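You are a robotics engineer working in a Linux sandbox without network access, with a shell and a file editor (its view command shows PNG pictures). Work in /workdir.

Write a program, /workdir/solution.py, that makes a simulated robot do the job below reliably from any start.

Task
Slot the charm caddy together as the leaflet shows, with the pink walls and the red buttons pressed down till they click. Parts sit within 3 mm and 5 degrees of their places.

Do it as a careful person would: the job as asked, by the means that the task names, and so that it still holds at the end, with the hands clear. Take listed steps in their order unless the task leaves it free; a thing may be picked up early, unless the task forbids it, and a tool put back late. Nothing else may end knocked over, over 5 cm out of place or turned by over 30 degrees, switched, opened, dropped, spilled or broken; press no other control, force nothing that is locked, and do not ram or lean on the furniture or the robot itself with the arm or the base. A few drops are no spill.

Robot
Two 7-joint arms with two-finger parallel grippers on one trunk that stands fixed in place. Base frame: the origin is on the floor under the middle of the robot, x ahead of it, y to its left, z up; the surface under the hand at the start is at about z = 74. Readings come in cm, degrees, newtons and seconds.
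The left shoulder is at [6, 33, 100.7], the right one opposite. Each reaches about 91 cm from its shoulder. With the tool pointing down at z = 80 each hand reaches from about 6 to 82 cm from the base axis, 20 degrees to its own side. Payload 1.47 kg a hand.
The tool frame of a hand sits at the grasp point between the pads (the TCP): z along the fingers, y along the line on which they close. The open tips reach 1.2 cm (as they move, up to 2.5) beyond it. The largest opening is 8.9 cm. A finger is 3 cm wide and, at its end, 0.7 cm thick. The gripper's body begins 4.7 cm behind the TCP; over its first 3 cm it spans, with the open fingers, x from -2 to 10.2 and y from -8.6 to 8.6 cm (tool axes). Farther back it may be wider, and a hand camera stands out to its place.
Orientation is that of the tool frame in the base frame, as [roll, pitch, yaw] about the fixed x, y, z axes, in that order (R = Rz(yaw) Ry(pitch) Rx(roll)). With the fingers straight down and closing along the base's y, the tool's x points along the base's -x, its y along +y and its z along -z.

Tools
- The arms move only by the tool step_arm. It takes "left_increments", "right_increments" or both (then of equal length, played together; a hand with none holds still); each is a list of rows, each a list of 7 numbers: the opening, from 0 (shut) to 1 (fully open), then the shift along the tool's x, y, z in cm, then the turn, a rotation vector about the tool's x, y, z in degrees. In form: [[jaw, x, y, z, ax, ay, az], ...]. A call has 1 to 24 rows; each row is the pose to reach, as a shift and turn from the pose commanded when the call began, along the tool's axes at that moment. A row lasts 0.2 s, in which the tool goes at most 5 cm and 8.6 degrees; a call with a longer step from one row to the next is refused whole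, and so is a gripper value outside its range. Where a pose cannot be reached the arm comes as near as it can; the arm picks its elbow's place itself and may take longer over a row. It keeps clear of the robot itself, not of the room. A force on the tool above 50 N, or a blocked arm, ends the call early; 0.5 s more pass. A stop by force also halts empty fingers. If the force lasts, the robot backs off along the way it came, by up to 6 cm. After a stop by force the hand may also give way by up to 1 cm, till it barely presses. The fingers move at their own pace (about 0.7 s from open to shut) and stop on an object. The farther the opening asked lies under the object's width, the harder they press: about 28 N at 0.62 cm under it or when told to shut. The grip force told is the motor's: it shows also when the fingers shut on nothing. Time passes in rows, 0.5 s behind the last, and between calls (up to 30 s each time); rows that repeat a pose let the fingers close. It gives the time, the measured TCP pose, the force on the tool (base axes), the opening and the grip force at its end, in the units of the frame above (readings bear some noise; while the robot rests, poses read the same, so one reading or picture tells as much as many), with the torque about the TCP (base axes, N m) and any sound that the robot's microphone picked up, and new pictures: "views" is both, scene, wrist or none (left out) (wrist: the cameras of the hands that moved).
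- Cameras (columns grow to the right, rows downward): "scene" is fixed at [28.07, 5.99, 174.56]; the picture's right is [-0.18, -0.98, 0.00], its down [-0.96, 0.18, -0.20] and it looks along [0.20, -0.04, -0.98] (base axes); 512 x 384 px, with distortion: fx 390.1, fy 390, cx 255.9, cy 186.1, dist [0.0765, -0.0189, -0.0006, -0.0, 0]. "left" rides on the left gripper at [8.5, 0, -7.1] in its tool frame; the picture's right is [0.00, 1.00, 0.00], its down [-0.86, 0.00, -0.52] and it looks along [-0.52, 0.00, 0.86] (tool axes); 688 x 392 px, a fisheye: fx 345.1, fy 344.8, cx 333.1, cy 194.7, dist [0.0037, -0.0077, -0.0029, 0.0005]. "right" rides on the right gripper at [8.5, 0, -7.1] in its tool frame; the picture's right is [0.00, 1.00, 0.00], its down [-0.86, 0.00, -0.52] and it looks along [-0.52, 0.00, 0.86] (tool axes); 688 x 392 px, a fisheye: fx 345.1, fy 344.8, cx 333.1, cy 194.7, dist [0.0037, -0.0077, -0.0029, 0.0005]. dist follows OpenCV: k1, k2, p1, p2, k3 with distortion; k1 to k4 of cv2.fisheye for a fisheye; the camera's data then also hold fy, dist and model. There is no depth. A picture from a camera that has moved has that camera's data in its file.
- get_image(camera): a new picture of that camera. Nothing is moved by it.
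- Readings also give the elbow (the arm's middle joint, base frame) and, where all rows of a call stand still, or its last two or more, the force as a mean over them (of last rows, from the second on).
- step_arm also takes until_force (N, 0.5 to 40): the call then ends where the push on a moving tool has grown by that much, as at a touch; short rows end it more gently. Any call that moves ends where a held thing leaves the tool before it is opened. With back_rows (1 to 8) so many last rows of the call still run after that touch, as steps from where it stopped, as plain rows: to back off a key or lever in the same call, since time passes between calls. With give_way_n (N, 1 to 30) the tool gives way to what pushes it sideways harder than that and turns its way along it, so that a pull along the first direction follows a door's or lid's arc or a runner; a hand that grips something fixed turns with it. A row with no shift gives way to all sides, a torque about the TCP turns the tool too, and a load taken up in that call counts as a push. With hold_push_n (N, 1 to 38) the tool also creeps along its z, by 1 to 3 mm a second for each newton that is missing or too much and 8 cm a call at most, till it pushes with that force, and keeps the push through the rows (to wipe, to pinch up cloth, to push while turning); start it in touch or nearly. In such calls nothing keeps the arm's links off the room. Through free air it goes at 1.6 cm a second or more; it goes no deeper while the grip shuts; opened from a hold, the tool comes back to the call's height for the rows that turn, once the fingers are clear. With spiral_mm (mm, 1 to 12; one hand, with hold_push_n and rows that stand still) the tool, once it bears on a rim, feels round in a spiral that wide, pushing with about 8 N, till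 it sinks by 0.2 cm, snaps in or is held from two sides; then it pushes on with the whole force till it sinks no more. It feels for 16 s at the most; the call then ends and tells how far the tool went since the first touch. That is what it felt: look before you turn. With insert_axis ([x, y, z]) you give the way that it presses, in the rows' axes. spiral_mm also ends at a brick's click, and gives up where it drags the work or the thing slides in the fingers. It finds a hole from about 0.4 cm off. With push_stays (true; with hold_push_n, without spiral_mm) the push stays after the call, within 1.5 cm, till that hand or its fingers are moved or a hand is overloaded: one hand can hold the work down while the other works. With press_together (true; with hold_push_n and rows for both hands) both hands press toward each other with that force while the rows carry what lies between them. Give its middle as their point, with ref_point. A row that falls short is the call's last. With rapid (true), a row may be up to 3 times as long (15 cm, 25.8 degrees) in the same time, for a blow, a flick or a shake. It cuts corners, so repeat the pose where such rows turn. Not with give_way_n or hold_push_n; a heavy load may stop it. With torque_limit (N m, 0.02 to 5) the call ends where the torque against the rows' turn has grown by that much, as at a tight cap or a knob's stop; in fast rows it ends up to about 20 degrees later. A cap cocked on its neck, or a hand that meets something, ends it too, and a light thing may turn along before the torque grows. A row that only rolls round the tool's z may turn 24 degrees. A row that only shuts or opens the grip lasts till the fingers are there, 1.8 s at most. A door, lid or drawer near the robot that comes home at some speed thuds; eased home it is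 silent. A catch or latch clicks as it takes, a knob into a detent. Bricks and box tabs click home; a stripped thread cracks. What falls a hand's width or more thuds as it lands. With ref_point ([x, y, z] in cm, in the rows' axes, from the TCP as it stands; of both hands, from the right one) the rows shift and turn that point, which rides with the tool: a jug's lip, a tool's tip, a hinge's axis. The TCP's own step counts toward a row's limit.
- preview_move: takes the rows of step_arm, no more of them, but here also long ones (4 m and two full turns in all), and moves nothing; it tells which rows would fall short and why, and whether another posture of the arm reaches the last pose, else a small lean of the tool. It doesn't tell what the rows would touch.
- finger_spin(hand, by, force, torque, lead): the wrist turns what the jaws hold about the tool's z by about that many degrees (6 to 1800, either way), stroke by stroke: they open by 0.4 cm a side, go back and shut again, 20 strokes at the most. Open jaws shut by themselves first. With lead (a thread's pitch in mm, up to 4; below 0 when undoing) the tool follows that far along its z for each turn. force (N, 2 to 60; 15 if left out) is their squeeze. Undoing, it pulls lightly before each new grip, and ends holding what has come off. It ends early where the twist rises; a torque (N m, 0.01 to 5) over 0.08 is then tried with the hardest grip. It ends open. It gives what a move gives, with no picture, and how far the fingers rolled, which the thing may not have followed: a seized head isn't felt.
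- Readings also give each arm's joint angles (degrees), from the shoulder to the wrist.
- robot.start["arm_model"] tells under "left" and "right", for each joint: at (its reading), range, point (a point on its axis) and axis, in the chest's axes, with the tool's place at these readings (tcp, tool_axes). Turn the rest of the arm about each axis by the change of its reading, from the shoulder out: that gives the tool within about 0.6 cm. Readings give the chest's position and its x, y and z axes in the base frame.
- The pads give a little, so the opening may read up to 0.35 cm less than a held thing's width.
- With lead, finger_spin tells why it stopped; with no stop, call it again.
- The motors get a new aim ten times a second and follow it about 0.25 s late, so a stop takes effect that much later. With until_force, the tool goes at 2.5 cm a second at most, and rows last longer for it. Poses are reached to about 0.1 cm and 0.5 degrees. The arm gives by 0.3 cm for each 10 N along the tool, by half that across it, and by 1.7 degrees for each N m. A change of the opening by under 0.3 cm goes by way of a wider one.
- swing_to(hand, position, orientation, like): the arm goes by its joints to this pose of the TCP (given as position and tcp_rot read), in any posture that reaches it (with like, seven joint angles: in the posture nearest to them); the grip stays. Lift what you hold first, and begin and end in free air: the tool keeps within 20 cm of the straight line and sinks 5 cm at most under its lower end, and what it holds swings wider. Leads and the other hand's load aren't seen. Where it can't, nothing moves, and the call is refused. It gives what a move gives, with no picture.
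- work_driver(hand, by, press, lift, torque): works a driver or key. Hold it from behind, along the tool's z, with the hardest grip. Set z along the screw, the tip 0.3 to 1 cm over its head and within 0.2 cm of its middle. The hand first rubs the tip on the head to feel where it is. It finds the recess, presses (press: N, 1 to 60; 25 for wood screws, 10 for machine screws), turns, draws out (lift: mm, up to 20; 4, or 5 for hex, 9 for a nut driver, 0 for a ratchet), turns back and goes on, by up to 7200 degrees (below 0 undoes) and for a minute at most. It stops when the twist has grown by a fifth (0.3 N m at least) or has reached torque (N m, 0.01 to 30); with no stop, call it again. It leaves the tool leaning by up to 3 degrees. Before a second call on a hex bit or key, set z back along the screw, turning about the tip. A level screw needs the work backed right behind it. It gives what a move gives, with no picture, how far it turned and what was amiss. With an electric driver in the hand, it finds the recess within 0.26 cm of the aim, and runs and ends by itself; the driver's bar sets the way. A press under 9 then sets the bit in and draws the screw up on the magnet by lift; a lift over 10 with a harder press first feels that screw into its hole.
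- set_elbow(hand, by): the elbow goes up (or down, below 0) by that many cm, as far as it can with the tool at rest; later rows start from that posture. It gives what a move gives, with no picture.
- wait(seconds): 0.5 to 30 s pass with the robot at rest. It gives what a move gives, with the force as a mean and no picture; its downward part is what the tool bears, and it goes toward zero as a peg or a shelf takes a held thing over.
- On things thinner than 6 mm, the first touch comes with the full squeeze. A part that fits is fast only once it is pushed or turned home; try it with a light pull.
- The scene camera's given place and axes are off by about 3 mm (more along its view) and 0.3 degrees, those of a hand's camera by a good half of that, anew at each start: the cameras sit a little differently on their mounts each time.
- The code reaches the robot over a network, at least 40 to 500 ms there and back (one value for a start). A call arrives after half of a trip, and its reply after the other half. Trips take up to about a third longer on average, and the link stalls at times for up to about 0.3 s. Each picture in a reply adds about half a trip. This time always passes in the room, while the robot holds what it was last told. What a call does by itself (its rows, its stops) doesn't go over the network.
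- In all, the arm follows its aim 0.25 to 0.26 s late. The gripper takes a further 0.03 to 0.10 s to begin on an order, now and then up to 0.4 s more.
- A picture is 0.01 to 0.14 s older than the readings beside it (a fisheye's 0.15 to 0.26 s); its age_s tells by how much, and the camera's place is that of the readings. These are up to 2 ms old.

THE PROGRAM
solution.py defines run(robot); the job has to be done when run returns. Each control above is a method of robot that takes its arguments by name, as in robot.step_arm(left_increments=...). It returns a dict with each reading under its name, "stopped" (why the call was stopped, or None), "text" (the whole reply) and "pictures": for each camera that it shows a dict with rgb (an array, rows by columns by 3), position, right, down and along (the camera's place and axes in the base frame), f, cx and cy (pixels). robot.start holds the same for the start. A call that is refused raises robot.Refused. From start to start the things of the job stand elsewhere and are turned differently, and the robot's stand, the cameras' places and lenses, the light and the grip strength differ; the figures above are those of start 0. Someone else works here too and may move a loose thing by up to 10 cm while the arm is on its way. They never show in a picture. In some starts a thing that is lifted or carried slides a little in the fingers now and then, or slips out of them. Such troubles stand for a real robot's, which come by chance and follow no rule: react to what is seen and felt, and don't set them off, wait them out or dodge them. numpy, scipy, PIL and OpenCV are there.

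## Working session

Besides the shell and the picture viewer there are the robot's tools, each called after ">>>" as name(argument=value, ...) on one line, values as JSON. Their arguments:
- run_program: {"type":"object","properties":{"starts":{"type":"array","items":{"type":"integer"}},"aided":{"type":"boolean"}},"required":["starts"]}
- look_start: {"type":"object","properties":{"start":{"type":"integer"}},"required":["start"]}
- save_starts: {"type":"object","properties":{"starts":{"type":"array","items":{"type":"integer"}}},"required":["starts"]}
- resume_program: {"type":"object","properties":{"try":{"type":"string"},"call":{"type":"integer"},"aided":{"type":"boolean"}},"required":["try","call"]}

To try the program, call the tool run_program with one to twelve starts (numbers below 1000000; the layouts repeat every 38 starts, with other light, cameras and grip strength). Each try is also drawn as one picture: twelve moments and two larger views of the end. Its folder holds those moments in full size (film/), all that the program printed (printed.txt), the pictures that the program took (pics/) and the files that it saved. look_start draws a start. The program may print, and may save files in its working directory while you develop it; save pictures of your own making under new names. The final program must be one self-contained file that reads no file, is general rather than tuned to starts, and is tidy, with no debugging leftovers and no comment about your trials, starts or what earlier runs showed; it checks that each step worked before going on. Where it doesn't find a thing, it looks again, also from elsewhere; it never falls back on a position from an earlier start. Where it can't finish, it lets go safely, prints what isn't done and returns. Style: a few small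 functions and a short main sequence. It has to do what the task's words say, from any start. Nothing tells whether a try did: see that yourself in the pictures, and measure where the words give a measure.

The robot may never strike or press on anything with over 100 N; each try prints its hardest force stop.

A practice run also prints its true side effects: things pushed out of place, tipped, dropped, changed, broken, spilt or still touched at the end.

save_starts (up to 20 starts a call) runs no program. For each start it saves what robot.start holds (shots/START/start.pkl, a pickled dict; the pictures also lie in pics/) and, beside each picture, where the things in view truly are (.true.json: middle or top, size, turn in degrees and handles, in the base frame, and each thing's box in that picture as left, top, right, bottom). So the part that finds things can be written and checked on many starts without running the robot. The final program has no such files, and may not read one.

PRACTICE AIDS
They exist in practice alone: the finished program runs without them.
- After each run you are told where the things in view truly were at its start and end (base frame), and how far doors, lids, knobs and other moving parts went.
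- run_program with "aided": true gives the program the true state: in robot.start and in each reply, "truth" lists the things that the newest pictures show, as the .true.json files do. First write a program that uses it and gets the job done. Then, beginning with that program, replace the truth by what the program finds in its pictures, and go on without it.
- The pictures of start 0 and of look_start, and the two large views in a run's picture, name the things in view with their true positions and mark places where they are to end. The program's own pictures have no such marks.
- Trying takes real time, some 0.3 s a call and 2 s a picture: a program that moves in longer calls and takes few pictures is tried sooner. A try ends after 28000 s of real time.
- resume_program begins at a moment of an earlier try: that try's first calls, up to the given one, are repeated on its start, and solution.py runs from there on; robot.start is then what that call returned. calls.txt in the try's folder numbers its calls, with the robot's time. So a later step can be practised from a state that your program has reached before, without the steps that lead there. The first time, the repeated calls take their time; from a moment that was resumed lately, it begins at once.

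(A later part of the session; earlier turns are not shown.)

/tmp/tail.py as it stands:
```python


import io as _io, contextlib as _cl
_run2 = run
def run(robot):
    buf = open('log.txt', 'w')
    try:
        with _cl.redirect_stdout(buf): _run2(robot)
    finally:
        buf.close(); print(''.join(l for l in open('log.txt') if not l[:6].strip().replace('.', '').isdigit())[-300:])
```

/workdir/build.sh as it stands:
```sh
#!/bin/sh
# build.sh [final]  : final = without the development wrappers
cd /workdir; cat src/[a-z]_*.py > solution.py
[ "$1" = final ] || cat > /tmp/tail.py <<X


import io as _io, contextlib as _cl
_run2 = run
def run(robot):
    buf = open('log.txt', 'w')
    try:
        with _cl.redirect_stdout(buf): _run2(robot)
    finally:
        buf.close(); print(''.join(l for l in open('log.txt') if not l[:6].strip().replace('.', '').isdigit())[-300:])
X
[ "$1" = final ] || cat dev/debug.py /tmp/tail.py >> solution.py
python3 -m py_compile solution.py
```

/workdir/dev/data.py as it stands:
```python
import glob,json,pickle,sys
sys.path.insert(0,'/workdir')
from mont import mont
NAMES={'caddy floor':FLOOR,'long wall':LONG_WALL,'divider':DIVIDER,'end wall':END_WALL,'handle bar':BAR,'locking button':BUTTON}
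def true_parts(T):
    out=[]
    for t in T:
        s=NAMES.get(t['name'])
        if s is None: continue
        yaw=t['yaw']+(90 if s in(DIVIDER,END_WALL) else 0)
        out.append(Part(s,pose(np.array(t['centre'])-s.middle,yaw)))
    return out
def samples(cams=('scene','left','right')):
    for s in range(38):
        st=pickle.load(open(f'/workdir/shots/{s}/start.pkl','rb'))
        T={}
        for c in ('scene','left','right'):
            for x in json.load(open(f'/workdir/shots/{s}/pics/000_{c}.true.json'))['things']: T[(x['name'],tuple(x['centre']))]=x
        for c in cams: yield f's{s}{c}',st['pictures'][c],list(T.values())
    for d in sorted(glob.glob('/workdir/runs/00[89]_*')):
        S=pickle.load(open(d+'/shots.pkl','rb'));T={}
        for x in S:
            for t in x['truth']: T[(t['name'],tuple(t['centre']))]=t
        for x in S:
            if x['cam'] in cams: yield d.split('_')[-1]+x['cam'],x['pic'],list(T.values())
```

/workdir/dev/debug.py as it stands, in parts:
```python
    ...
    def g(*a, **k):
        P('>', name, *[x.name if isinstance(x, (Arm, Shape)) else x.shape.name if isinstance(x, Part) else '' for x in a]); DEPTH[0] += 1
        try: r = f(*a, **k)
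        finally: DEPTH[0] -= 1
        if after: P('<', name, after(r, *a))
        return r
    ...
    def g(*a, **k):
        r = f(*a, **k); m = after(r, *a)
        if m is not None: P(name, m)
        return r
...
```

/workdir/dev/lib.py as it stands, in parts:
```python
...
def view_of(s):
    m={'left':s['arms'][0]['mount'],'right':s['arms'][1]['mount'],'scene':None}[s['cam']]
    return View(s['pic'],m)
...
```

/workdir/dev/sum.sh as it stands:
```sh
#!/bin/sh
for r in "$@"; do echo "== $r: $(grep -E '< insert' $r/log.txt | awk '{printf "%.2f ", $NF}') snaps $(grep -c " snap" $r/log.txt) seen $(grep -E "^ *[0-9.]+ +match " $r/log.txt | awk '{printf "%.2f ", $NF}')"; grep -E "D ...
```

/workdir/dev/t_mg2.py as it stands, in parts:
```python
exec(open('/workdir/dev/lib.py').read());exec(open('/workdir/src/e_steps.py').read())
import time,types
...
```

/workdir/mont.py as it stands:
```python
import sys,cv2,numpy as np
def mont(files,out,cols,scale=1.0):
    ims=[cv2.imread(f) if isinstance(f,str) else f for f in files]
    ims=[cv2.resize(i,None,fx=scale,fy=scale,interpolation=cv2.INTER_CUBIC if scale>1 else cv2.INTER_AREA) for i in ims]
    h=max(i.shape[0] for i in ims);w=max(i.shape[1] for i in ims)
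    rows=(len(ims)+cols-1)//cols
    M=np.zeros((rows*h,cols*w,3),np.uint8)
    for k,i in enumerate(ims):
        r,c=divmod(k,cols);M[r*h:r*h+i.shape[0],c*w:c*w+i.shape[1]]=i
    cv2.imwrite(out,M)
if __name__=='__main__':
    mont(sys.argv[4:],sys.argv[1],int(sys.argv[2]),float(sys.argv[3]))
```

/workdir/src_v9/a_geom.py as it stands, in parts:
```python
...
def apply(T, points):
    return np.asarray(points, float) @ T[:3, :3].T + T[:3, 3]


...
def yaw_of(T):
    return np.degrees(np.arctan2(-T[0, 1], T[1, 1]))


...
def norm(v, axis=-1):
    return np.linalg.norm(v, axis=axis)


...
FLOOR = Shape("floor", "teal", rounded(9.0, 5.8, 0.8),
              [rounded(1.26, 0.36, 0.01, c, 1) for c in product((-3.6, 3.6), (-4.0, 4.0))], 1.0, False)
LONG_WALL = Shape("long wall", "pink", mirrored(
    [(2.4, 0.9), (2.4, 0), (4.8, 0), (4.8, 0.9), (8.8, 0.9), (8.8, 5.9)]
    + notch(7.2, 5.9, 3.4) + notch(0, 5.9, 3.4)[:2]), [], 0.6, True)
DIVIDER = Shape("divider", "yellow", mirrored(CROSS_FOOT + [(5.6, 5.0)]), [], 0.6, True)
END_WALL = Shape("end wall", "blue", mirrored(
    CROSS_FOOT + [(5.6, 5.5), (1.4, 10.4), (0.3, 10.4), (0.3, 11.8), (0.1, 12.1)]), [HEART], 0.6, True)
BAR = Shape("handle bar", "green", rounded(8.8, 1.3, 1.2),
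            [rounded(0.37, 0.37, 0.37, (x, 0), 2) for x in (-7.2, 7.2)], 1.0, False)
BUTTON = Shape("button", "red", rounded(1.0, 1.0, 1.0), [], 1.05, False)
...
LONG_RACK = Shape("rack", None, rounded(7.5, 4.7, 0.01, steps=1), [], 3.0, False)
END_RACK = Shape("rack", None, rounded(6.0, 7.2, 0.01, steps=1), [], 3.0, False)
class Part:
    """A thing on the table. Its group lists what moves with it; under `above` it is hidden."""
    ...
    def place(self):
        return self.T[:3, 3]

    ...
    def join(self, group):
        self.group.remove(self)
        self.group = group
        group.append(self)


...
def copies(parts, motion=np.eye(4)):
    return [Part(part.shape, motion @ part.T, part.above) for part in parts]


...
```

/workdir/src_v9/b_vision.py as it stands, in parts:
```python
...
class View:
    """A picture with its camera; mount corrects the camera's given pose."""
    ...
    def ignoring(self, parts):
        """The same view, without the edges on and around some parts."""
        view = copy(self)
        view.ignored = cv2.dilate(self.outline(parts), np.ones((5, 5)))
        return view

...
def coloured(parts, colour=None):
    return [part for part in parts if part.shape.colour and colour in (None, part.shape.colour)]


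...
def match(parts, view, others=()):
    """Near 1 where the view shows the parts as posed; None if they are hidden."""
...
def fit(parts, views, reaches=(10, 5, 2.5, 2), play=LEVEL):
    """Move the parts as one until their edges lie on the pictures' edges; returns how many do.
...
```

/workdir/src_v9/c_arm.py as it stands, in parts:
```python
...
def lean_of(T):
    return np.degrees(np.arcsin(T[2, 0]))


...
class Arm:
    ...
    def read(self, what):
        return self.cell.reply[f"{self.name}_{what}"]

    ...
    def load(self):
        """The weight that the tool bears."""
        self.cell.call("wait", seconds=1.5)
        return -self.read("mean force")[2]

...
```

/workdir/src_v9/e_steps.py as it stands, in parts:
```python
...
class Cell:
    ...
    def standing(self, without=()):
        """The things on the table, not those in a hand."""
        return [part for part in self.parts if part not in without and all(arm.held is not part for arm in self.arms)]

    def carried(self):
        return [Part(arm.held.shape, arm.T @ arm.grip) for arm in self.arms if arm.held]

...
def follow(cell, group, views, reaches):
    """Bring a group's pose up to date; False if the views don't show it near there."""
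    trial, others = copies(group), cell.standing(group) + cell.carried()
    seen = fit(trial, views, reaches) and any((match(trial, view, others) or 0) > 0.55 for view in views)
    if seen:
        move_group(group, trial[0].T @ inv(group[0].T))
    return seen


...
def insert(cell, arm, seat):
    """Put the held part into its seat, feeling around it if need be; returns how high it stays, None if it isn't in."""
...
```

```bash
cd /workdir && cat dev/lib.py dev/t_hover.py | head -80; cat > dev/t_side.py <<'E'
import sys,pickle,glob,numpy as np
sys.path.insert(0,'/workdir')
src=''.join(open(f).read() for f in sorted(glob.glob('/workdir/src/[a-z]_*.py')))
exec(src)
SH={'floor':FLOOR,'long wall':LONG_WALL,'divider':DIVIDER,'end wall':END_WALL,'handle bar':BAR,'button':BUTTON}
def build(s):
    parts=[];k=0
    for n,T,ab in s['parts']:
        if n=='rack': parts.append(Part([LONG_RACK,END_RACK][k],T,ab));k+=1
        else: parts.append(Part(SH[n],T,ab))
    return parts
def err(T,truth):
    t=[t for t in truth if t['name']=='caddy floor']
    if not t: return None
    t=t[0]; d=apply(T,FLOOR.middle)-t['centre']; dy=(yaw_of(T)-t['yaw']+90)%180-90
    return float(norm(d[:2])), float(abs(dy))
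R=(14,7,3,2)
out=[]
for run in sys.argv[2:]:
    try: S=pickle.load(open(run+'/shots.pkl','rb'))
    except Exception: continue
    n139=0
    for i,s in enumerate(S):
        if s['cam']=='scene' or not s['truth'] or 'placed' not in s: continue
        a=int(s['cam']=='right'); me,ot=s['arms'][a],s['arms'][1-a]
        if me['held'] is not None or me['mount'] is None: continue
        if abs(lean_of(me['T'])+27)>2 or abs(me['T'][2,3]-98)>1: continue
        if len(S)>200 and i>60 and i<len(S)-90: continue
        parts=build(s); group=[parts[j] for j in s['placed']]
        others=[p for j,p in enumerate(parts) if j not in s['placed'] and j!=ot['held']]
        if ot['held'] is not None: others.append(Part(parts[ot['held']].shape,ot['T']@ot['grip']))
        view=View(s['pic'],me['mount'])
        e0=err(group[0].T,s['truth'])
        if e0 is None: continue
        res={'prior':e0}
        def go(v,reaches):
            t=copies(group); n=fit(t,[v],reaches); return t,(match(t,view,others) or 0)
        A,mA=go(view,R); res['A']=err(A[0].T,s['truth'])
        ig=view.ignoring(coloured(others))
        B,mB=go(ig,R); res['B']=err(B[0].T,s['truth'])
        N,mN=go(view,(3,2)); res['C']=err((N if mN>mA else A)[0].T,s['truth'])
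        NB,mNB=go(ig,(3,2)); res['D']=err((NB if mNB>mB else B)[0].T,s['truth'])
        out.append((run,i,len(group),res,(mA,mB,mN,mNB)))
pickle.dump(out,open(sys.argv[1],'wb'))
E
(python3 dev/t_side.py /tmp/s1.pkl runs/029_start13[89] runs/029_start14* runs/028* runs/024* > /tmp/s1.log 2>&1 &
python3 dev/t_side.py /tmp/s2.pkl runs/020* runs/022* runs/023* runs/017* > /tmp/s2.log 2>&1; wait); cat /tmp/s1.log /tmp/s2.log
cat > /tmp/an.py <<'E'
import pickle,numpy as np
o=pickle.load(open('/tmp/s1.pkl','rb'))+pickle.load(open('/tmp/s2.pkl','rb'))
print(len(o))
for k in ['prior','A','B','C','D']:
    e=np.array([r[3][k] for r in o]); print(k,'median',np.median(e,0).round(3),'p90',np.percentile(e,90,0).round(2),'p99',np.percentile(e,99,0).round(2),'n>0.3',(e[:,0]>0.3).sum(),'n>1.5deg',(e[:,1]>1.5).sum())
for r in o:
    if any(r[3][k][0]>0.3 or r[3][k][1]>1.5 for k in 'ABCD'): print(r[0],r[1],r[2],{k:tuple(np.round(v,2).tolist()) for k,v in r[3].items()},np.round(r[4],2))
E
python3 /tmp/an.py
```

```text
import glob,pickle,sys
exec(''.join(open(f).read() for f in sorted(glob.glob('/workdir/src/[a-d]_*.py'))));exec(open('/workdir/dev/data.py').read())
np.set_printoptions(precision=2,suppress=True,linewidth=200)
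sys.path.insert(0,'/workdir')
from mont import mont
SH={s.name:s for s in (FLOOR,LONG_WALL,DIVIDER,END_WALL,BAR,BUTTON)}
SH['rack']=LONG_RACK
def view_of(s):
    m={'left':s['arms'][0]['mount'],'right':s['arms'][1]['mount'],'scene':None}[s['cam']]
    return View(s['pic'],m)
def draw(view,parts,reach=2,k=2):
    im=cv2.resize(view.picture['rgb'][:,:,::-1],None,fx=k,fy=k,interpolation=cv2.INTER_CUBIC)
    for p in parts:
        pts,px,n=view.edges(p,reach)
        for a,b in zip(view.project(pts),px):
            cv2.circle(im,tuple(np.rint((a+.5)*k-.5).astype(int)),1,(0,0,255),-1);cv2.circle(im,tuple(np.rint((b+.5)*k-.5).astype(int)),1,(0,255,0),-1)
    return im
exec(open('/workdir/dev/lib.py').read())
import re
from multiprocessing import Pool
def one(run):
    S=pickle.load(open(run+'/shots.pkl','rb'));out=[]
    for i,s in enumerate(S[:-1]):
        h=[a for a in s['arms'] if a['held'] is not None]
        n=S[i+1]
        if not h or s['cam']=='scene' or s['arms'][s['cam']=='right']['held'] is not None or n['clock']-s['clock']>2 or n['cam']==s['cam']: continue
        t=[t for t in (s['truth']or[])+(n['truth']or[]) if t['name']=='caddy floor']
        if not t: continue
        t=t[0];h=h[0];side,own=view_of(s),view_of(n)
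        ps=[Part(SH[n_],T,a) for n_,T,a in s['parts']];g=[ps[j] for j in s['placed']]
        held=Part(ps[h['held']].shape,h['T']@h['grip']);loose=[p for j,p in enumerate(ps) if j not in s['placed'] and j!=h['held']]
        def err(g): return [norm(g[0].place[:2]-t['centre'][:2]),abs((yaw_of(g[0].T)-t['yaw']+90)%180-90)]
        row=err(g)
        for var in range(4):
            ig=[held]*(var>0)+coloured(loose)*(var>2)
            a,b=[v.ignoring(ig) for v in (side,own)]
            trials=[copies(g) for _ in range(2 if var>1 else 1)]
            ns=[fit(tr,[a],r) for tr,r in zip(trials,((14,7,3,2),(4,2)))]
            tr=trials[np.argmax(np.array(ns)*[1,1.1][:len(ns)])]
            fit(tr,[a,b],(4,2));row+=err(tr)
        out.append((run[5:],i,held.shape.name,row))
    return out
if __name__=='__main__':
    R=sum(Pool(8).map(one,sys.argv[1:]),[]);E=np.array([r[3] for r in R])
    print(len(R));print('mean',E.mean(0));print('p95',np.percentile(E,95,0));print('max',E.max(0))
    for r in R:
        if max(r[3][2::2])>0.3 or max(r[3][3::2])>1.6: print(r[:3],np.array(r[3]))
1257
prior median [0.091 0.292] p90 [0.2  0.66] p99 [0.61 2.78] n>0.3 34 n>1.5deg 15
A median [0.135 0.332] p90 [0.28 0.8 ] p99 [0.53 3.8 ] n>0.3 83 n>1.5deg 25
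B median [0.137 0.319] p90 [0.27 0.78] p99 [0.41 1.32] n>0.3 77 n>1.5deg 3
C median [0.131 0.332] p90 [0.26 0.76] p99 [0.39 1.32] n>0.3 48 n>1.5deg 4
D median [0.135 0.324] p90 [0.26 0.76] p99 [0.4  1.26] n>0.3 61 n>1.5deg 2
runs/029_start138 47 4 {'prior': (0.06, 0.1), 'A': (0.33, 0.65), 'B': (0.34, 0.27), 'C': (0.31, 0.3), 'D': (0.32, 0.24)} [0.95 0.94 0.95 0.94]
runs/029_start139 19 1 {'prior': (0.13, 0.59), 'A': (0.85, 6.03), 'B': (0.27, 0.55), 'C': (0.14, 0.59), 'D': (0.27, 0.55)} [0.88 0.95 0.95 0.95]
runs/029_start139 23 1 {'prior': (0.08, 0.25), 'A': (0.87, 6.25), 'B': (0.27, 0.89), 'C': (0.13, 0.68), 'D': (0.25, 0.63)} [0.89 0.97 0.97 0.97]
runs/029_start139 27 1 {'prior': (0.09, 0.27), 'A': (0.88, 6.36), 'B': (0.21, 0.43), 'C': (0.07, 0.36), 'D': (0.23, 0.51)} [0.86 0.94 0.94 0.94]
runs/029_start139 31 1 {'prior': (0.12, 0.3), 'A': (0.88, 6.42), 'B': (0.24, 0.47), 'C': (0.11, 0.56), 'D': (0.23, 0.48)} [0.86 0.94 0.94 0.94]
runs/029_start139 35 1 {'prior': (0.06, 0.28), 'A': (0.96, 6.06), 'B': (0.16, 0.05), 'C': (0.04, 0.41), 'D': (0.19, 0.36)} [0.86 0.94 0.94 0.94]
runs/029_start139 45 1 {'prior': (0.1, 0.66), 'A': (0.83, 5.02), 'B': (0.17, 0.13), 'C': (0.06, 0.33), 'D': (0.17, 0.13)} [0.9  0.96 0.96 0.95]
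runs/029_start139 49 1 {'prior': (0.05, 0.26), 'A': (1.02, 6.44), 'B': (0.2, 0.59), 'C': (0.15, 0.76), 'D': (0.2, 0.59)} [0.88 0.96 0.96 0.96]
runs/029_start139 53 1 {'prior': (0.06, 0.32), 'A': (0.9, 5.16), 'B': (0.19, 0.6), 'C': (0.08, 0.65), 'D': (0.19, 0.6)} [0.85 0.93 0.93 0.93]
runs/029_start139 57 1 {'prior': (0.06, 0.32), 'A': (1.17, 7.83), 'B': (0.13, 0.24), 'C': (0.09, 0.34), 'D': (0.13, 0.24)} [0.87 0.96 0.96 0.96]
runs/029_start139 273 1 {'prior': (0.11, 0.52), 'A': (0.87, 6.15), 'B': (0.26, 0.36), 'C': (0.13, 0.35), 'D': (0.26, 0.36)} [0.86 0.94 0.94 0.94]
runs/029_start139 275 1 {'prior': (0.86, 7.41), 'A': (1.19, 9.22), 'B': (0.31, 0.22), 'C': (0.17, 1.48), 'D': (0.31, 0.22)} [0.86 0.93 0.92 0.92]
runs/029_start139 277 1 {'prior': (1.15, 9.17), 'A': (1.2, 9.08), 'B': (0.32, 0.01), 'C': (1.2, 9.08), 'D': (0.32, 0.01)} [0.88 0.97 0.88 0.96]
runs/029_start139 279 1 {'prior': (1.18, 10.03), 'A': (0.29, 0.06), 'B': (0.31, 0.16), 'C': (0.29, 0.06), 'D': (0.31, 0.16)} [0.97 0.97 0.91 0.97]
runs/029_start139 298 1 {'prior': (0.09, 0.21), 'A': (0.33, 0.18), 'B': (0.3, 0.17), 'C': (0.27, 0.1), 'D': (0.26, 0.23)} [0.97 0.97 0.97 0.97]
runs/029_start139 300 1 {'prior': (0.16, 0.43), 'A': (0.17, 1.52), 'B': (0.11, 1.02), 'C': (0.06, 0.75), 'D': (0.17, 0.6)} [0.85 0.85 0.85 0.86]
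runs/029_start139 302 2 {'prior': (0.07, 0.57), 'A': (0.29, 0.94), 'B': (0.3, 0.89), 'C': (0.29, 0.92), 'D': (0.3, 0.89)} [0.96 0.96 0.96 0.96]
runs/029_start141 36 4 {'prior': (0.08, 0.23), 'A': (0.31, 1.09), 'B': (0.33, 1.23), 'C': (0.25, 0.48), 'D': (0.27, 0.63)} [0.84 0.84 0.84 0.84]
runs/029_start141 45 5 {'prior': (0.02, 0.21), 'A': (0.52, 4.25), 'B': (0.16, 0.46), 'C': (0.16, 0.77), 'D': (0.14, 0.45)} [0.92 0.98 0.98 0.98]
runs/029_start141 49 5 {'prior': (0.06, 0.19), 'A': (0.53, 3.44), 'B': (0.24, 0.3), 'C': (0.22, 0.33), 'D': (0.22, 0.39)} [0.93 0.98 0.98 0.98]
runs/029_start142 50 5 {'prior': (0.07, 0.6), 'A': (0.23, 2.44), 'B': (0.23, 0.14), 'C': (0.21, 0.33), 'D': (0.23, 0.14)} [0.94 0.95 0.95 0.95]
runs/029_start142 54 5 {'prior': (0.03, 0.73), 'A': (0.16, 2.41), 'B': (0.2, 0.45), 'C': (0.17, 0.65), 'D': (0.2, 0.45)} [0.94 0.94 0.94 0.94]
runs/029_start143 11 1 {'prior': (0.05, 0.35), 'A': (0.32, 1.22), 'B': (0.28, 0.72), 'C': (0.27, 0.89), 'D': (0.28, 0.72)} [0.96 0.97 0.97 0.97]
runs/029_start143 19 2 {'prior': (0.18, 0.14), 'A': (0.39, 0.44), 'B': (0.41, 0.55), 'C': (0.38, 0.43), 'D': (0.4, 0.51)} [0.95 0.95 0.95 0.95]
runs/029_start143 22 2 {'prior': (0.39, 0.44), 'A': (0.29, 0.22), 'B': (0.3, 0.18), 'C': (0.29, 0.22), 'D': (0.3, 0.18)} [0.95 0.95 0.95 0.95]
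runs/029_start144 43 5 {'prior': (0.11, 0.05), 'A': (0.16, 1.54), 'B': (0.14, 1.02), 'C': (0.13, 1.3), 'D': (0.14, 1.02)} [0.91 0.91 0.91 0.91]
runs/029_start145 43 5 {'prior': (0.26, 0.93), 'A': (0.37, 0.76), 'B': (0.36, 0.79), 'C': (0.36, 0.82), 'D': (0.35, 0.84)} [0.96 0.96 0.96 0.96]
runs/029_start145 45 5 {'prior': (0.08, 0.6), 'A': (0.41, 0.75), 'B': (0.43, 0.67), 'C': (0.41, 0.75), 'D': (0.43, 0.67)} [0.96 0.97 0.96 0.97]
runs/029_start145 74 8 {'prior': (0.18, 0.53), 'A': (0.33, 0.28), 'B': (0.33, 0.28), 'C': (0.33, 0.28), 'D': (0.33, 0.28)} [0.96 0.96 0.96 0.96]
runs/029_start145 78 9 {'prior': (0.07, 0.01), 'A': (0.3, 0.35), 'B': (0.3, 0.35), 'C': (0.29, 0.34), 'D': (0.29, 0.34)} [0.96 0.96 0.96 0.96]
runs/029_start146 33 4 {'prior': (0.06, 0.68), 'A': (0.29, 1.94), 'B': (0.08, 0.4), 'C': (0.23, 1.54), 'D': (0.05, 0.18)} [0.93 0.93 0.93 0.94]
runs/029_start149 27 3 {'prior': (0.13, 0.08), 'A': (0.3, 0.38), 'B': (0.3, 0.39), 'C': (0.3, 0.38), 'D': (0.3, 0.39)} [0.95 0.95 0.95 0.95]
runs/029_start149 62 7 {'prior': (0.08, 0.76), 'A': (0.34, 0.8), 'B': (0.34, 0.8), 'C': (0.34, 0.8), 'D': (0.34, 0.8)} [0.97 0.97 0.97 0.97]
runs/029_start149 66 8 {'prior': (0.09, 0.31), 'A': (0.33, 0.71), 'B': (0.33, 0.71), 'C': (0.33, 0.71), 'D': (0.33, 0.71)} [0.97 0.97 0.97 0.97]
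runs/024_start15 74 4 {'prior': (0.04, 0.36), 'A': (0.33, 0.18), 'B': (0.34, 0.18), 'C': (0.33, 0.18), 'D': (0.31, 0.2)} [0.96 0.96 0.96 0.96]
runs/024_start15 111 7 {'prior': (0.07, 0.19), 'A': (0.38, 0.35), 'B': (0.38, 0.35), 'C': (0.38, 0.35), 'D': (0.38, 0.35)} [0.96 0.96 0.96 0.96]
runs/024_start32 43 1 {'prior': (0.08, 0.28), 'A': (0.35, 0.06), 'B': (0.35, 0.06), 'C': (0.24, 0.24), 'D': (0.24, 0.24)} [0.95 0.95 0.95 0.95]
runs/024_start32 45 1 {'prior': (0.12, 0.1), 'A': (0.46, 0.07), 'B': (0.42, 0.08), 'C': (0.35, 0.06), 'D': (0.34, 0.11)} [0.96 0.96 0.96 0.96]
runs/024_start32 47 1 {'prior': (0.2, 0.26), 'A': (0.33, 0.19), 'B': (0.33, 0.19), 'C': (0.31, 0.56), 'D': (0.31, 0.56)} [0.94 0.94 0.95 0.95]
runs/024_start32 49 1 {'prior': (0.11, 0.02), 'A': (0.27, 0.76), 'B': (0.36, 0.03), 'C': (0.27, 0.75), 'D': (0.31, 0.27)} [0.96 0.96 0.96 0.96]
runs/024_start32 52 2 {'prior': (0.27, 0.08), 'A': (0.29, 0.64), 'B': (0.29, 0.98), 'C': (0.31, 0.16), 'D': (0.29, 0.48)} [0.95 0.96 0.96 0.96]
runs/024_start32 54 2 {'prior': (0.11, 0.59), 'A': (0.31, 0.74), 'B': (0.3, 0.89), 'C': (0.31, 0.74), 'D': (0.3, 0.89)} [0.9 0.9 0.9 0.9]
runs/024_start32 115 4 {'prior': (0.1, 0.18), 'A': (0.29, 0.42), 'B': (0.31, 0.03), 'C': (0.28, 0.52), 'D': (0.3, 0.1)} [0.89 0.89 0.89 0.89]
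runs/024_start32 118 5 {'prior': (0.3, 0.01), 'A': (0.49, 0.73), 'B': (0.49, 0.79), 'C': (0.49, 0.73), 'D': (0.49, 0.79)} [0.82 0.82 0.81 0.81]
runs/024_start32 120 5 {'prior': (0.1, 0.36), 'A': (0.42, 0.15), 'B': (0.43, 0.28), 'C': (0.42, 0.15), 'D': (0.43, 0.28)} [0.96 0.96 0.96 0.96]
runs/024_start32 122 6 {'prior': (0.07, 0.34), 'A': (0.47, 0.24), 'B': (0.47, 0.23), 'C': (0.47, 0.24), 'D': (0.47, 0.23)} [0.97 0.97 0.96 0.96]
runs/024_start32 131 6 {'prior': (0.47, 0.24), 'A': (0.39, 0.03), 'B': (0.39, 0.03), 'C': (0.4, 0.12), 'D': (0.4, 0.12)} [0.94 0.94 0.94 0.94]
runs/024_start32 133 6 {'prior': (0.13, 0.14), 'A': (0.39, 0.11), 'B': (0.39, 0.11), 'C': (0.29, 0.1), 'D': (0.29, 0.1)} [0.94 0.94 0.95 0.95]
runs/024_start32 135 7 {'prior': (0.08, 0.12), 'A': (0.37, 0.19), 'B': (0.37, 0.19), 'C': (0.28, 0.18), 'D': (0.28, 0.18)} [0.95 0.95 0.95 0.95]
runs/020_start27 44 5 {'prior': (0.18, 0.33), 'A': (0.17, 2.61), 'B': (0.05, 1.51), 'C': (0.11, 0.23), 'D': (0.03, 1.31)} [0.94 0.96 0.96 0.96]
runs/020_start28 67 5 {'prior': (0.09, 0.38), 'A': (0.18, 1.64), 'B': (0.16, 0.98), 'C': (0.16, 1.49), 'D': (0.15, 1.01)} [0.96 0.96 0.96 0.96]
runs/020_start29 25 2 {'prior': (0.07, 0.02), 'A': (0.39, 0.61), 'B': (0.41, 0.75), 'C': (0.38, 0.61), 'D': (0.41, 0.75)} [0.95 0.95 0.95 0.95]
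runs/020_start29 28 2 {'prior': (0.39, 0.61), 'A': (0.35, 0.35), 'B': (0.36, 0.37), 'C': (0.35, 0.35), 'D': (0.36, 0.37)} [0.96 0.95 0.95 0.95]
runs/020_start29 30 2 {'prior': (0.05, 0.21), 'A': (0.33, 0.4), 'B': (0.33, 0.36), 'C': (0.33, 0.4), 'D': (0.33, 0.36)} [0.95 0.95 0.95 0.95]
runs/020_start30 47 5 {'prior': (0.05, 0.07), 'A': (0.26, 1.06), 'B': (0.3, 0.07), 'C': (0.25, 0.75), 'D': (0.3, 0.07)} [0.95 0.96 0.96 0.96]
runs/020_start32 13 1 {'prior': (0.02, 0.15), 'A': (0.38, 0.01), 'B': (0.38, 0.0), 'C': (0.3, 0.47), 'D': (0.32, 0.11)} [0.96 0.96 0.97 0.96]
runs/020_start32 17 1 {'prior': (0.02, 0.18), 'A': (0.42, 0.04), 'B': (0.4, 0.0), 'C': (0.37, 0.61), 'D': (0.33, 0.16)} [0.96 0.96 0.96 0.96]
runs/020_start32 19 1 {'prior': (0.08, 0.07), 'A': (0.4, 0.08), 'B': (0.4, 0.16), 'C': (0.29, 0.56), 'D': (0.29, 0.6)} [0.95 0.95 0.95 0.95]
runs/020_start32 21 1 {'prior': (0.02, 0.25), 'A': (0.44, 0.03), 'B': (0.39, 0.02), 'C': (0.34, 0.23), 'D': (0.38, 0.09)} [0.96 0.96 0.96 0.96]
runs/020_start32 23 1 {'prior': (0.07, 0.13), 'A': (0.35, 0.09), 'B': (0.36, 0.02), 'C': (0.27, 0.84), 'D': (0.27, 0.84)} [0.94 0.95 0.95 0.95]
runs/020_start32 25 1 {'prior': (0.05, 0.06), 'A': (0.46, 0.07), 'B': (0.42, 0.1), 'C': (0.4, 0.07), 'D': (0.39, 0.13)} [0.96 0.96 0.96 0.96]
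runs/020_start32 27 1 {'prior': (0.16, 0.03), 'A': (0.42, 0.18), 'B': (0.43, 0.16), 'C': (0.36, 0.73), 'D': (0.43, 0.16)} [0.94 0.95 0.94 0.94]
runs/020_start32 29 1 {'prior': (0.07, 0.15), 'A': (0.38, 0.06), 'B': (0.39, 0.05), 'C': (0.38, 0.06), 'D': (0.35, 0.18)} [0.96 0.96 0.96 0.96]
runs/020_start32 31 1 {'prior': (0.07, 0.0), 'A': (0.41, 0.11), 'B': (0.41, 0.11), 'C': (0.27, 0.84), 'D': (0.28, 0.89)} [0.95 0.95 0.95 0.95]
runs/020_start32 33 1 {'prior': (0.03, 0.13), 'A': (0.37, 0.04), 'B': (0.38, 0.1), 'C': (0.37, 0.04), 'D': (0.31, 0.32)} [0.96 0.96 0.96 0.97]
runs/020_start32 35 1 {'prior': (0.07, 0.07), 'A': (0.37, 0.09), 'B': (0.42, 0.12), 'C': (0.29, 0.7), 'D': (0.29, 0.7)} [0.95 0.95 0.95 0.95]
runs/020_start32 37 1 {'prior': (0.04, 0.16), 'A': (0.44, 0.0), 'B': (0.4, 0.08), 'C': (0.38, 0.02), 'D': (0.36, 0.05)} [0.96 0.96 0.96 0.96]
runs/020_start32 39 2 {'prior': (0.34, 0.05), 'A': (0.3, 0.02), 'B': (0.3, 0.02), 'C': (0.3, 0.02), 'D': (0.3, 0.02)} [0.94 0.94 0.94 0.94]
runs/020_start32 42 2 {'prior': (0.3, 0.02), 'A': (0.2, 0.54), 'B': (0.2, 0.08), 'C': (0.29, 0.03), 'D': (0.31, 0.14)} [0.93 0.93 0.93 0.93]
runs/020_start32 69 6 {'prior': (0.18, 0.35), 'A': (0.31, 0.33), 'B': (0.31, 0.33), 'C': (0.25, 0.35), 'D': (0.25, 0.35)} [0.95 0.95 0.95 0.95]
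runs/020_start32 71 6 {'prior': (0.09, 0.27), 'A': (0.3, 0.31), 'B': (0.3, 0.31), 'C': (0.27, 0.34), 'D': (0.27, 0.34)} [0.94 0.94 0.94 0.94]
runs/020_start32 76 7 {'prior': (0.29, 0.37), 'A': (0.31, 0.38), 'B': (0.31, 0.38), 'C': (0.31, 0.38), 'D': (0.31, 0.38)} [0.95 0.95 0.95 0.95]
runs/020_start32 78 7 {'prior': (0.1, 0.44), 'A': (0.31, 0.22), 'B': (0.31, 0.22), 'C': (0.31, 0.22), 'D': (0.31, 0.22)} [0.95 0.95 0.95 0.95]
runs/020_start32 80 8 {'prior': (0.1, 0.41), 'A': (0.31, 0.59), 'B': (0.31, 0.59), 'C': (0.31, 0.59), 'D': (0.31, 0.59)} [0.94 0.94 0.94 0.94]
runs/020_start33 49 5 {'prior': (0.12, 0.75), 'A': (0.3, 0.42), 'B': (0.31, 0.54), 'C': (0.3, 0.42), 'D': (0.31, 0.54)} [0.95 0.95 0.95 0.95]
runs/020_start34 18 2 {'prior': (0.2, 0.22), 'A': (0.32, 0.79), 'B': (0.33, 0.8), 'C': (0.32, 0.79), 'D': (0.33, 0.8)} [0.94 0.95 0.94 0.94]
runs/020_start34 22 2 {'prior': (0.07, 0.05), 'A': (0.29, 0.05), 'B': (0.3, 0.35), 'C': (0.29, 0.05), 'D': (0.3, 0.35)} [0.96 0.96 0.96 0.96]
runs/020_start34 26 2 {'prior': (0.1, 0.09), 'A': (0.3, 0.05), 'B': (0.31, 0.46), 'C': (0.3, 0.05), 'D': (0.31, 0.46)} [0.97 0.97 0.97 0.97]
runs/020_start34 30 2 {'prior': (0.1, 0.83), 'A': (0.31, 0.4), 'B': (0.32, 0.76), 'C': (0.31, 0.4), 'D': (0.32, 0.76)} [0.97 0.97 0.97 0.97]
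runs/020_start34 34 2 {'prior': (0.1, 0.37), 'A': (0.3, 0.01), 'B': (0.32, 0.43), 'C': (0.29, 0.14), 'D': (0.32, 0.43)} [0.96 0.96 0.96 0.96]
runs/020_start36 17 1 {'prior': (0.21, 0.11), 'A': (0.33, 0.34), 'B': (0.33, 0.34), 'C': (0.33, 0.34), 'D': (0.33, 0.34)} [0.97 0.97 0.97 0.97]
runs/020_start36 19 1 {'prior': (0.26, 0.36), 'A': (0.34, 0.48), 'B': (0.32, 0.52), 'C': (0.32, 0.36), 'D': (0.31, 0.3)} [0.97 0.97 0.97 0.97]
runs/020_start36 26 2 {'prior': (0.16, 0.52), 'A': (0.31, 0.86), 'B': (0.31, 0.94), 'C': (0.28, 0.76), 'D': (0.27, 0.73)} [0.95 0.95 0.95 0.95]
runs/020_start36 47 5 {'prior': (0.17, 0.36), 'A': (0.39, 0.85), 'B': (0.39, 0.79), 'C': (0.39, 0.85), 'D': (0.39, 0.8)} [0.97 0.97 0.97 0.97]
runs/020_start36 72 8 {'prior': (0.22, 0.07), 'A': (0.47, 0.12), 'B': (0.47, 0.12), 'C': (0.47, 0.12), 'D': (0.47, 0.12)} [0.97 0.97 0.97 0.97]
runs/020_start36 74 8 {'prior': (0.23, 0.06), 'A': (0.46, 0.08), 'B': (0.46, 0.08), 'C': (0.46, 0.08), 'D': (0.46, 0.08)} [0.97 0.97 0.97 0.97]
runs/020_start36 76 9 {'prior': (0.1, 0.06), 'A': (0.4, 0.38), 'B': (0.4, 0.38), 'C': (0.4, 0.37), 'D': (0.4, 0.37)} [0.97 0.97 0.97 0.97]
runs/022_start37 49 5 {'prior': (0.15, 0.08), 'A': (0.31, 2.82), 'B': (0.2, 1.35), 'C': (0.22, 0.5), 'D': (0.2, 0.34)} [0.92 0.96 0.96 0.96]
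runs/023_start28 53 5 {'prior': (0.05, 0.09), 'A': (0.28, 1.69), 'B': (0.28, 1.52), 'C': (0.27, 1.57), 'D': (0.28, 1.52)} [0.96 0.96 0.96 0.96]
runs/023_start32 11 1 {'prior': (0.01, 0.39), 'A': (0.4, 0.45), 'B': (0.41, 0.26), 'C': (0.17, 0.08), 'D': (0.17, 0.08)} [0.95 0.95 0.95 0.95]
runs/023_start32 13 1 {'prior': (0.04, 0.26), 'A': (0.33, 0.09), 'B': (0.33, 0.04), 'C': (0.26, 0.19), 'D': (0.3, 0.1)} [0.96 0.96 0.97 0.96]
runs/023_start32 15 1 {'prior': (0.06, 0.13), 'A': (0.33, 0.29), 'B': (0.32, 0.25), 'C': (0.27, 0.68), 'D': (0.27, 0.68)} [0.95 0.95 0.95 0.95]
runs/023_start32 19 2 {'prior': (0.19, 0.32), 'A': (0.34, 0.66), 'B': (0.34, 0.68), 'C': (0.25, 1.27), 'D': (0.25, 1.27)} [0.94 0.94 0.95 0.95]
runs/023_start32 22 2 {'prior': (0.34, 0.66), 'A': (0.46, 0.57), 'B': (0.5, 0.45), 'C': (0.46, 0.57), 'D': (0.5, 0.45)} [0.94 0.94 0.88 0.88]
runs/023_start32 53 6 {'prior': (0.11, 0.27), 'A': (0.33, 0.04), 'B': (0.33, 0.04), 'C': (0.27, 0.06), 'D': (0.27, 0.06)} [0.94 0.94 0.94 0.94]
runs/023_start32 55 6 {'prior': (0.05, 0.25), 'A': (0.31, 0.03), 'B': (0.31, 0.03), 'C': (0.31, 0.03), 'D': (0.31, 0.03)} [0.94 0.94 0.94 0.94]
runs/023_start32 57 7 {'prior': (0.01, 0.28), 'A': (0.36, 0.22), 'B': (0.36, 0.22), 'C': (0.32, 0.24), 'D': (0.32, 0.24)} [0.95 0.95 0.95 0.95]
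runs/023_start36 47 5 {'prior': (0.14, 0.49), 'A': (0.24, 1.82), 'B': (0.24, 1.75), 'C': (0.23, 1.67), 'D': (0.24, 1.75)} [0.97 0.97 0.97 0.97]
runs/017_start12 25 2 {'prior': (0.14, 0.07), 'A': (0.33, 0.64), 'B': (0.35, 0.54), 'C': (0.29, 0.64), 'D': (0.35, 0.54)} [0.96 0.96 0.96 0.96]
runs/017_start15 59 5 {'prior': (0.16, 0.81), 'A': (0.47, 2.68), 'B': (0.1, 0.66), 'C': (0.1, 0.39), 'D': (0.09, 0.68)} [0.95 0.96 0.97 0.96]
runs/017_start19 63 8 {'prior': (0.16, 0.29), 'A': (0.3, 0.49), 'B': (0.31, 0.49), 'C': (0.3, 0.49), 'D': (0.3, 0.49)} [0.98 0.98 0.98 0.98]
runs/017_start20 18 2 {'prior': (0.24, 0.41), 'A': (0.39, 0.82), 'B': (0.29, 0.02), 'C': (0.39, 0.82), 'D': (0.28, 0.04)} [0.92 0.91 0.91 0.92]
runs/017_start21 25 3 {'prior': (0.08, 0.07), 'A': (0.49, 0.56), 'B': (0.47, 0.53), 'C': (0.47, 0.52), 'D': (0.47, 0.53)} [0.94 0.94 0.94 0.94]
runs/017_start21 27 3 {'prior': (0.12, 0.14), 'A': (0.49, 1.19), 'B': (0.48, 1.02), 'C': (0.49, 1.15), 'D': (0.48, 1.04)} [0.93 0.93 0.93 0.93]
runs/017_start21 29 4 {'prior': (0.04, 0.14), 'A': (0.3, 0.5), 'B': (0.3, 0.52), 'C': (0.3, 0.5), 'D': (0.3, 0.51)} [0.92 0.92 0.92 0.92]
runs/017_start24 18 2 {'prior': (0.2, 0.17), 'A': (0.29, 0.42), 'B': (0.31, 0.24), 'C': (0.29, 0.42), 'D': (0.3, 0.26)} [0.99 0.99 0.99 0.99]
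```

```bash
cd /workdir && cat > dev/t_hover2.py <<'E'
exec(open('/workdir/dev/lib.py').read())
from multiprocessing import Pool
def one(run):
    try: S=pickle.load(open(run+'/shots.pkl','rb'))
    except Exception: return []
    out=[]
    for i,s in enumerate(S[:-1]):
        if len(S)>200 and 60<i<len(S)-90: continue
        h=[a for a in s['arms'] if a['held'] is not None]
        n=S[i+1]
        if not h or s['cam']=='scene' or s['arms'][s['cam']=='right']['held'] is not None or n['clock']-s['clock']>2 or n['cam']==s['cam']: continue
        t=[t for t in (s['truth']or[])+(n['truth']or[]) if t['name']=='caddy floor']
        if not t: continue
        t=t[0];h=h[0];side,own=view_of(s),view_of(n)
        ps=[Part(SH[n_],T,a) for n_,T,a in s['parts']];g=[ps[j] for j in s['placed']]
        held=Part(ps[h['held']].shape,h['T']@h['grip']);loose=[p for j,p in enumerate(ps) if j not in s['placed'] and j!=h['held']]
        def err(g): return [norm(g[0].place[:2]-t['centre'][:2]),abs((yaw_of(g[0].T)-t['yaw']+90)%180-90)]
        row=[]
        ig=[held]+coloured(loose)
        a,b=[v.ignoring(ig) for v in (side,own)]
        tr=copies(g);fit(tr,[side],(14,7,3,2));fit(tr,[side,own],(4,2));row+=err(tr)
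        t1=copies(g);fit(t1,[a],(14,7,3,2))
        tr=copies(t1);fit(tr,[side,own],(4,2));row+=err(tr)
        tr=copies(t1);fit(tr,[a,own],(4,2));row+=err(tr)
        tr=copies(t1);fit(tr,[a,b],(4,2));row+=err(tr)
        out.append((run[5:],i,held.shape.name,row))
    return out
if __name__=='__main__':
    R=sum(Pool(2).map(one,sys.argv[1:],1),[]);E=np.array([r[3] for r in R])
    np.set_printoptions(precision=3)
    print(len(R));print('mean',E.mean(0));print('p95',np.percentile(E,95,0));print('p99',np.percentile(E,99,0));print('max',E.max(0))
    for r in R:
        if max(r[3][::2])>0.33 or max(r[3][1::2])>1.6: print(r[:3],np.round(r[3],2))
E
timeout 570 python3 dev/t_hover2.py runs/029* runs/028* runs/024* runs/020* runs/022* runs/023* runs/017*
```

```text
885
mean [0.096 0.401 0.085 0.306 0.085 0.304 0.085 0.304]
p95 [0.174 0.716 0.162 0.68  0.162 0.668 0.163 0.665]
p99 [0.79  6.286 0.213 0.85  0.213 0.822 0.213 0.819]
max [ 1.184 10.032  0.3    1.187  0.275  1.187  0.277  1.187]
('029_start139', 19, 'long wall') [0.78 6.51 0.13 0.87 0.13 0.85 0.13 0.85]
('029_start139', 23, 'long wall') [0.79 6.59 0.13 0.84 0.13 0.79 0.13 0.79]
('029_start139', 27, 'long wall') [0.85 7.   0.14 0.51 0.14 0.48 0.14 0.48]
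('029_start139', 31, 'long wall') [0.76 6.08 0.12 0.63 0.13 0.51 0.13 0.51]
('029_start139', 35, 'long wall') [0.93 7.06 0.07 0.58 0.07 0.54 0.07 0.54]
('029_start139', 45, 'long wall') [0.8  6.02 0.1  0.63 0.1  0.61 0.1  0.61]
('029_start139', 49, 'long wall') [0.92 6.78 0.07 0.85 0.08 0.6  0.08 0.6 ]
('029_start139', 53, 'long wall') [0.88 6.24 0.11 0.62 0.11 0.59 0.11 0.59]
('029_start139', 57, 'long wall') [0.96 7.02 0.06 0.88 0.07 0.64 0.07 0.64]
('029_start139', 273, 'long wall') [0.86 7.41 0.12 0.28 0.13 0.28 0.13 0.29]
('029_start139', 275, 'long wall') [1.15 9.17 0.1  0.4  0.11 0.41 0.1  0.44]
('029_start139', 277, 'long wall') [ 1.18 10.03  0.08  0.38  0.09  0.41  0.09  0.41]
('029_start141', 45, 'end wall') [0.26 2.67 0.02 0.25 0.02 0.26 0.02 0.27]
('029_start141', 49, 'end wall') [0.35 2.52 0.07 0.26 0.07 0.24 0.06 0.24]
```

```bash
cd /workdir && python3 - <<'E'
p='src/e_steps.py'; s=open(p).read()
old='''    trial, others = copies(group), cell.standing(group) + cell.carried()
    seen = fit(trial, views, reaches) and any((match(trial, view, others) or 0) > 0.55 for view in views)
'''
new='''    trial, others = copies(group), cell.standing(group) + cell.carried()
    # The floor is seen at a slant, where the outline of a thing in front could pass for its edge.
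    clean = [view.ignoring(coloured(others)) for view in views] if cell.floor in group else views
    seen = fit(trial, clean, reaches) and any((match(trial, view, others) or 0) > 0.55 for view in views)
'''
assert s.count(old)==1; open(p,'w').write(s.replace(old,new))
E
./build.sh && echo built
```

```text
built
```

>>> run_program(starts=[139,141], aided=true)

```text
start 139: the program ran to its end; ended at 586 s after 288 calls; force stops 0; side effects: none; picture: runs/030_start139/film.png
truly, at the start (base frame, cm): caddy floor middle [65.1, 14.0, 74.5], turned 2.0 degrees; divider middle [66.4, -6.4, 77.7], turned -106.0 degrees; end wall middle [65.0, -11.2, 81.3], turned -106.0 degrees; end wall middle [67.8, -1.6, 81.3], turned -106.0 degrees; handle bar middle [48.1, 37.0, 74.5], turned -34.0 degrees; long wall middle [65.2, 37.7, 78.1], turned -108.0 degrees; long wall middle [69.9, 36.1, 78.1], turned -108.0 degrees; locking button middle [48.1, 21.2, 74.7], turned -102.0 degrees; locking button middle [55.1, -12.2, 74.7], turned 112.0 degrees; slotted block middle [66.4, -6.4, 75.5], turned -16.0 degrees; slotted block middle [67.6, 36.9, 75.5], turned -108.0 degrees
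truly, at the end (base frame, cm): caddy floor middle [54.2, 6.7, 74.5], turned 54.0 degrees; divider middle [54.2, 6.7, 77.5], turned -126.0 degrees; end wall middle [49.9, 0.9, 81.1], turned -126.0 degrees; end wall middle [58.4, 12.5, 81.1], turned -126.0 degrees; handle bar middle [54.2, 6.7, 86.0], turned -126.0 degrees; long wall middle [57.4, 4.3, 77.1], turned -126.0 degrees; long wall middle [50.9, 9.1, 77.1], turned -126.0 degrees; locking button middle [58.4, 12.5, 87.2], turned -108.0 degrees; locking button middle [49.9, 0.9, 87.2], turned 135.0 degrees; flower head middle [58.2, -44.0, 74.6], turned 3.0 degrees; address label middle [62.3, 55.5, 81.5], turned -90.0 degrees; flower head middle [58.1, -52.7, 74.6], turned -59.0 degrees; label feeder middle [66.1, 55.5, 77.7], turned -90.0 degrees
cpu 38 s, pictures 79

start 141: the program ran to its end; ended at 632 s after 296 calls; force stops 0; side effects: none; picture: runs/030_start141/film.png
truly, at the start (base frame, cm): caddy floor middle [74.4, -6.3, 74.5], turned 79.0 degrees; divider middle [54.2, -19.2, 77.7], turned -97.0 degrees; end wall middle [53.6, -24.2, 81.3], turned -97.0 degrees; end wall middle [54.8, -14.3, 81.3], turned -97.0 degrees; handle bar middle [50.9, 33.3, 74.5], turned 141.0 degrees; long wall middle [66.7, 24.3, 78.1], turned -85.0 degrees; long wall middle [71.7, 24.7, 78.1], turned -85.0 degrees; locking button middle [46.8, 3.1, 74.7], turned -151.0 degrees; locking button middle [46.2, -1.7, 74.7], turned -23.0 degrees; slotted block middle [54.2, -19.2, 75.5], turned -7.0 degrees; slotted block middle [69.2, 24.5, 75.5], turned -85.0 degrees; address label middle [62.3, 45.5, 81.5], turned -90.0 degrees; label feeder middle [66.1, 45.5, 77.7], turned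 -90.0 degrees
truly, at the end (base frame, cm): caddy floor middle [57.4, 2.4, 74.5], turned 92.0 degrees; divider middle [57.4, 2.4, 77.5], turned -88.0 degrees; end wall middle [57.2, 9.6, 81.1], turned -88.0 degrees; end wall middle [57.6, -4.8, 81.1], turned -88.0 degrees; handle bar middle [57.4, 2.4, 86.0], turned 92.0 degrees; long wall middle [61.4, 2.5, 77.1], turned -88.0 degrees; long wall middle [53.4, 2.3, 77.1], turned -89.0 degrees; locking button middle [57.6, -4.8, 87.2], turned 164.0 degrees; locking button middle [57.2, 9.6, 87.2], turned -21.0 degrees; address label middle [62.3, 45.5, 81.5], turned -90.0 degrees; flower head middle [58.2, -53.9, 74.6], turned 3.0 degrees; slotted block middle [54.2, -19.2, 75.5], turned -7.0 degrees; label feeder middle [66.1, 45.5, 77.7], turned -90.0 degrees; flower head middle [58.2, -62.6, 74.6], turned -59.0 degrees; blue tape gun middle [59.9, 60.4, 76.9], turned 10.0 degrees
cpu 60 s, pictures 79
```

```bash
cd /workdir && dev/sum.sh runs/030_start139 runs/030_start141 | cut -c1-200 | head -60; cp -r src src_v10; ./build.sh final; awk 'length>120' solution.py | wc -l; wc -l solution.py; python3 -m pyflakes solution.py 2>&1 | head; grep -n "print(\|open(\|pickle\|truth" solution.py; python3 - <<'E'
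import ast,re
s=open('/workdir/solution.py').read(); t=ast.parse(s)
names=[n.name for n in ast.walk(t) if isinstance(n,(ast.FunctionDef,ast.ClassDef))]+[x.id for n in t.body if isinstance(n,ast.Assign) for tg in n.targets for x in ast.walk(tg) if isinstance(x,ast.Name)]
print('unused:',[n for n in names if len(re.findall(r'\b'+n+r'\b',s))<2])
E
cp solution.py dev/final_031.py
```

```text
== runs/030_start139: 0.00 0.00 0.04 0.08 0.00 0.10 0.00 0.00  snaps 4 seen 0.98 0.97 0.97 0.97 0.94 0.95 0.81 0.89 
 259.6 measure_grip SLID [-0.19 0.02 -0.55] [ 0. 2.58 -0. ] held ERR[divider [-0.05 0.05 0.03] 0.2 tilt4] 
 320.3 measure_grip SLID [0.17 0.05 0.04] [-0. -1.3 0. ] held ERR[end wall [ 0.09 0.07 -0.01] 0.1 tilt0] 
== runs/030_start141: 0.00 0.00 -0.00 -0.02 0.03 0.11 0.00 0.00  snaps 4 seen 0.97 0.99 0.97 0.94 0.99 0.96 0.88 1.00 
 156.8 DROPPED [71.66 24.67 83.59] None None
 160.4 > locate long wall 
 225.7 measure_grip SLID [-0.19 -0.03 0.34] [ 0. -0.27 -0. ] held ERR[long wall [-0.19 -0.08 0.18] -0.4 tilt0] 
 275.8 measure_grip SLID [-0.13 -0.02 -0.46] [0. 2.16 0. ] held ERR[divider [ 0.07 -0. -0. ] 0.4 tilt2] 
 435.1 DROPPED [50.87 33.37 91.19] stopped in row 10 (left hand): the held thing left the tool; the commanded pose is now the measured one None
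 438.6 > locate handle bar 
 562.3 . l 7 [57.55 -4.54 92.52] y92 e2.70/0.0 F [-0.8, 0.0, -0.1] g3.86 SHORT 
0
1666 solution.py
python3.13: No module named pyflakes
647:    def footprint(self, T):
952:    busy = cell.other(arm).footprint(cell.other(arm).T)
956:        apart = norm(arm.footprint(T)[:, None] - busy).min()
1661:        print(f"Not finished: {trouble}. Still to be fitted: {', '.join(left_over) or 'nothing else'}.")
unused: ['run']
```

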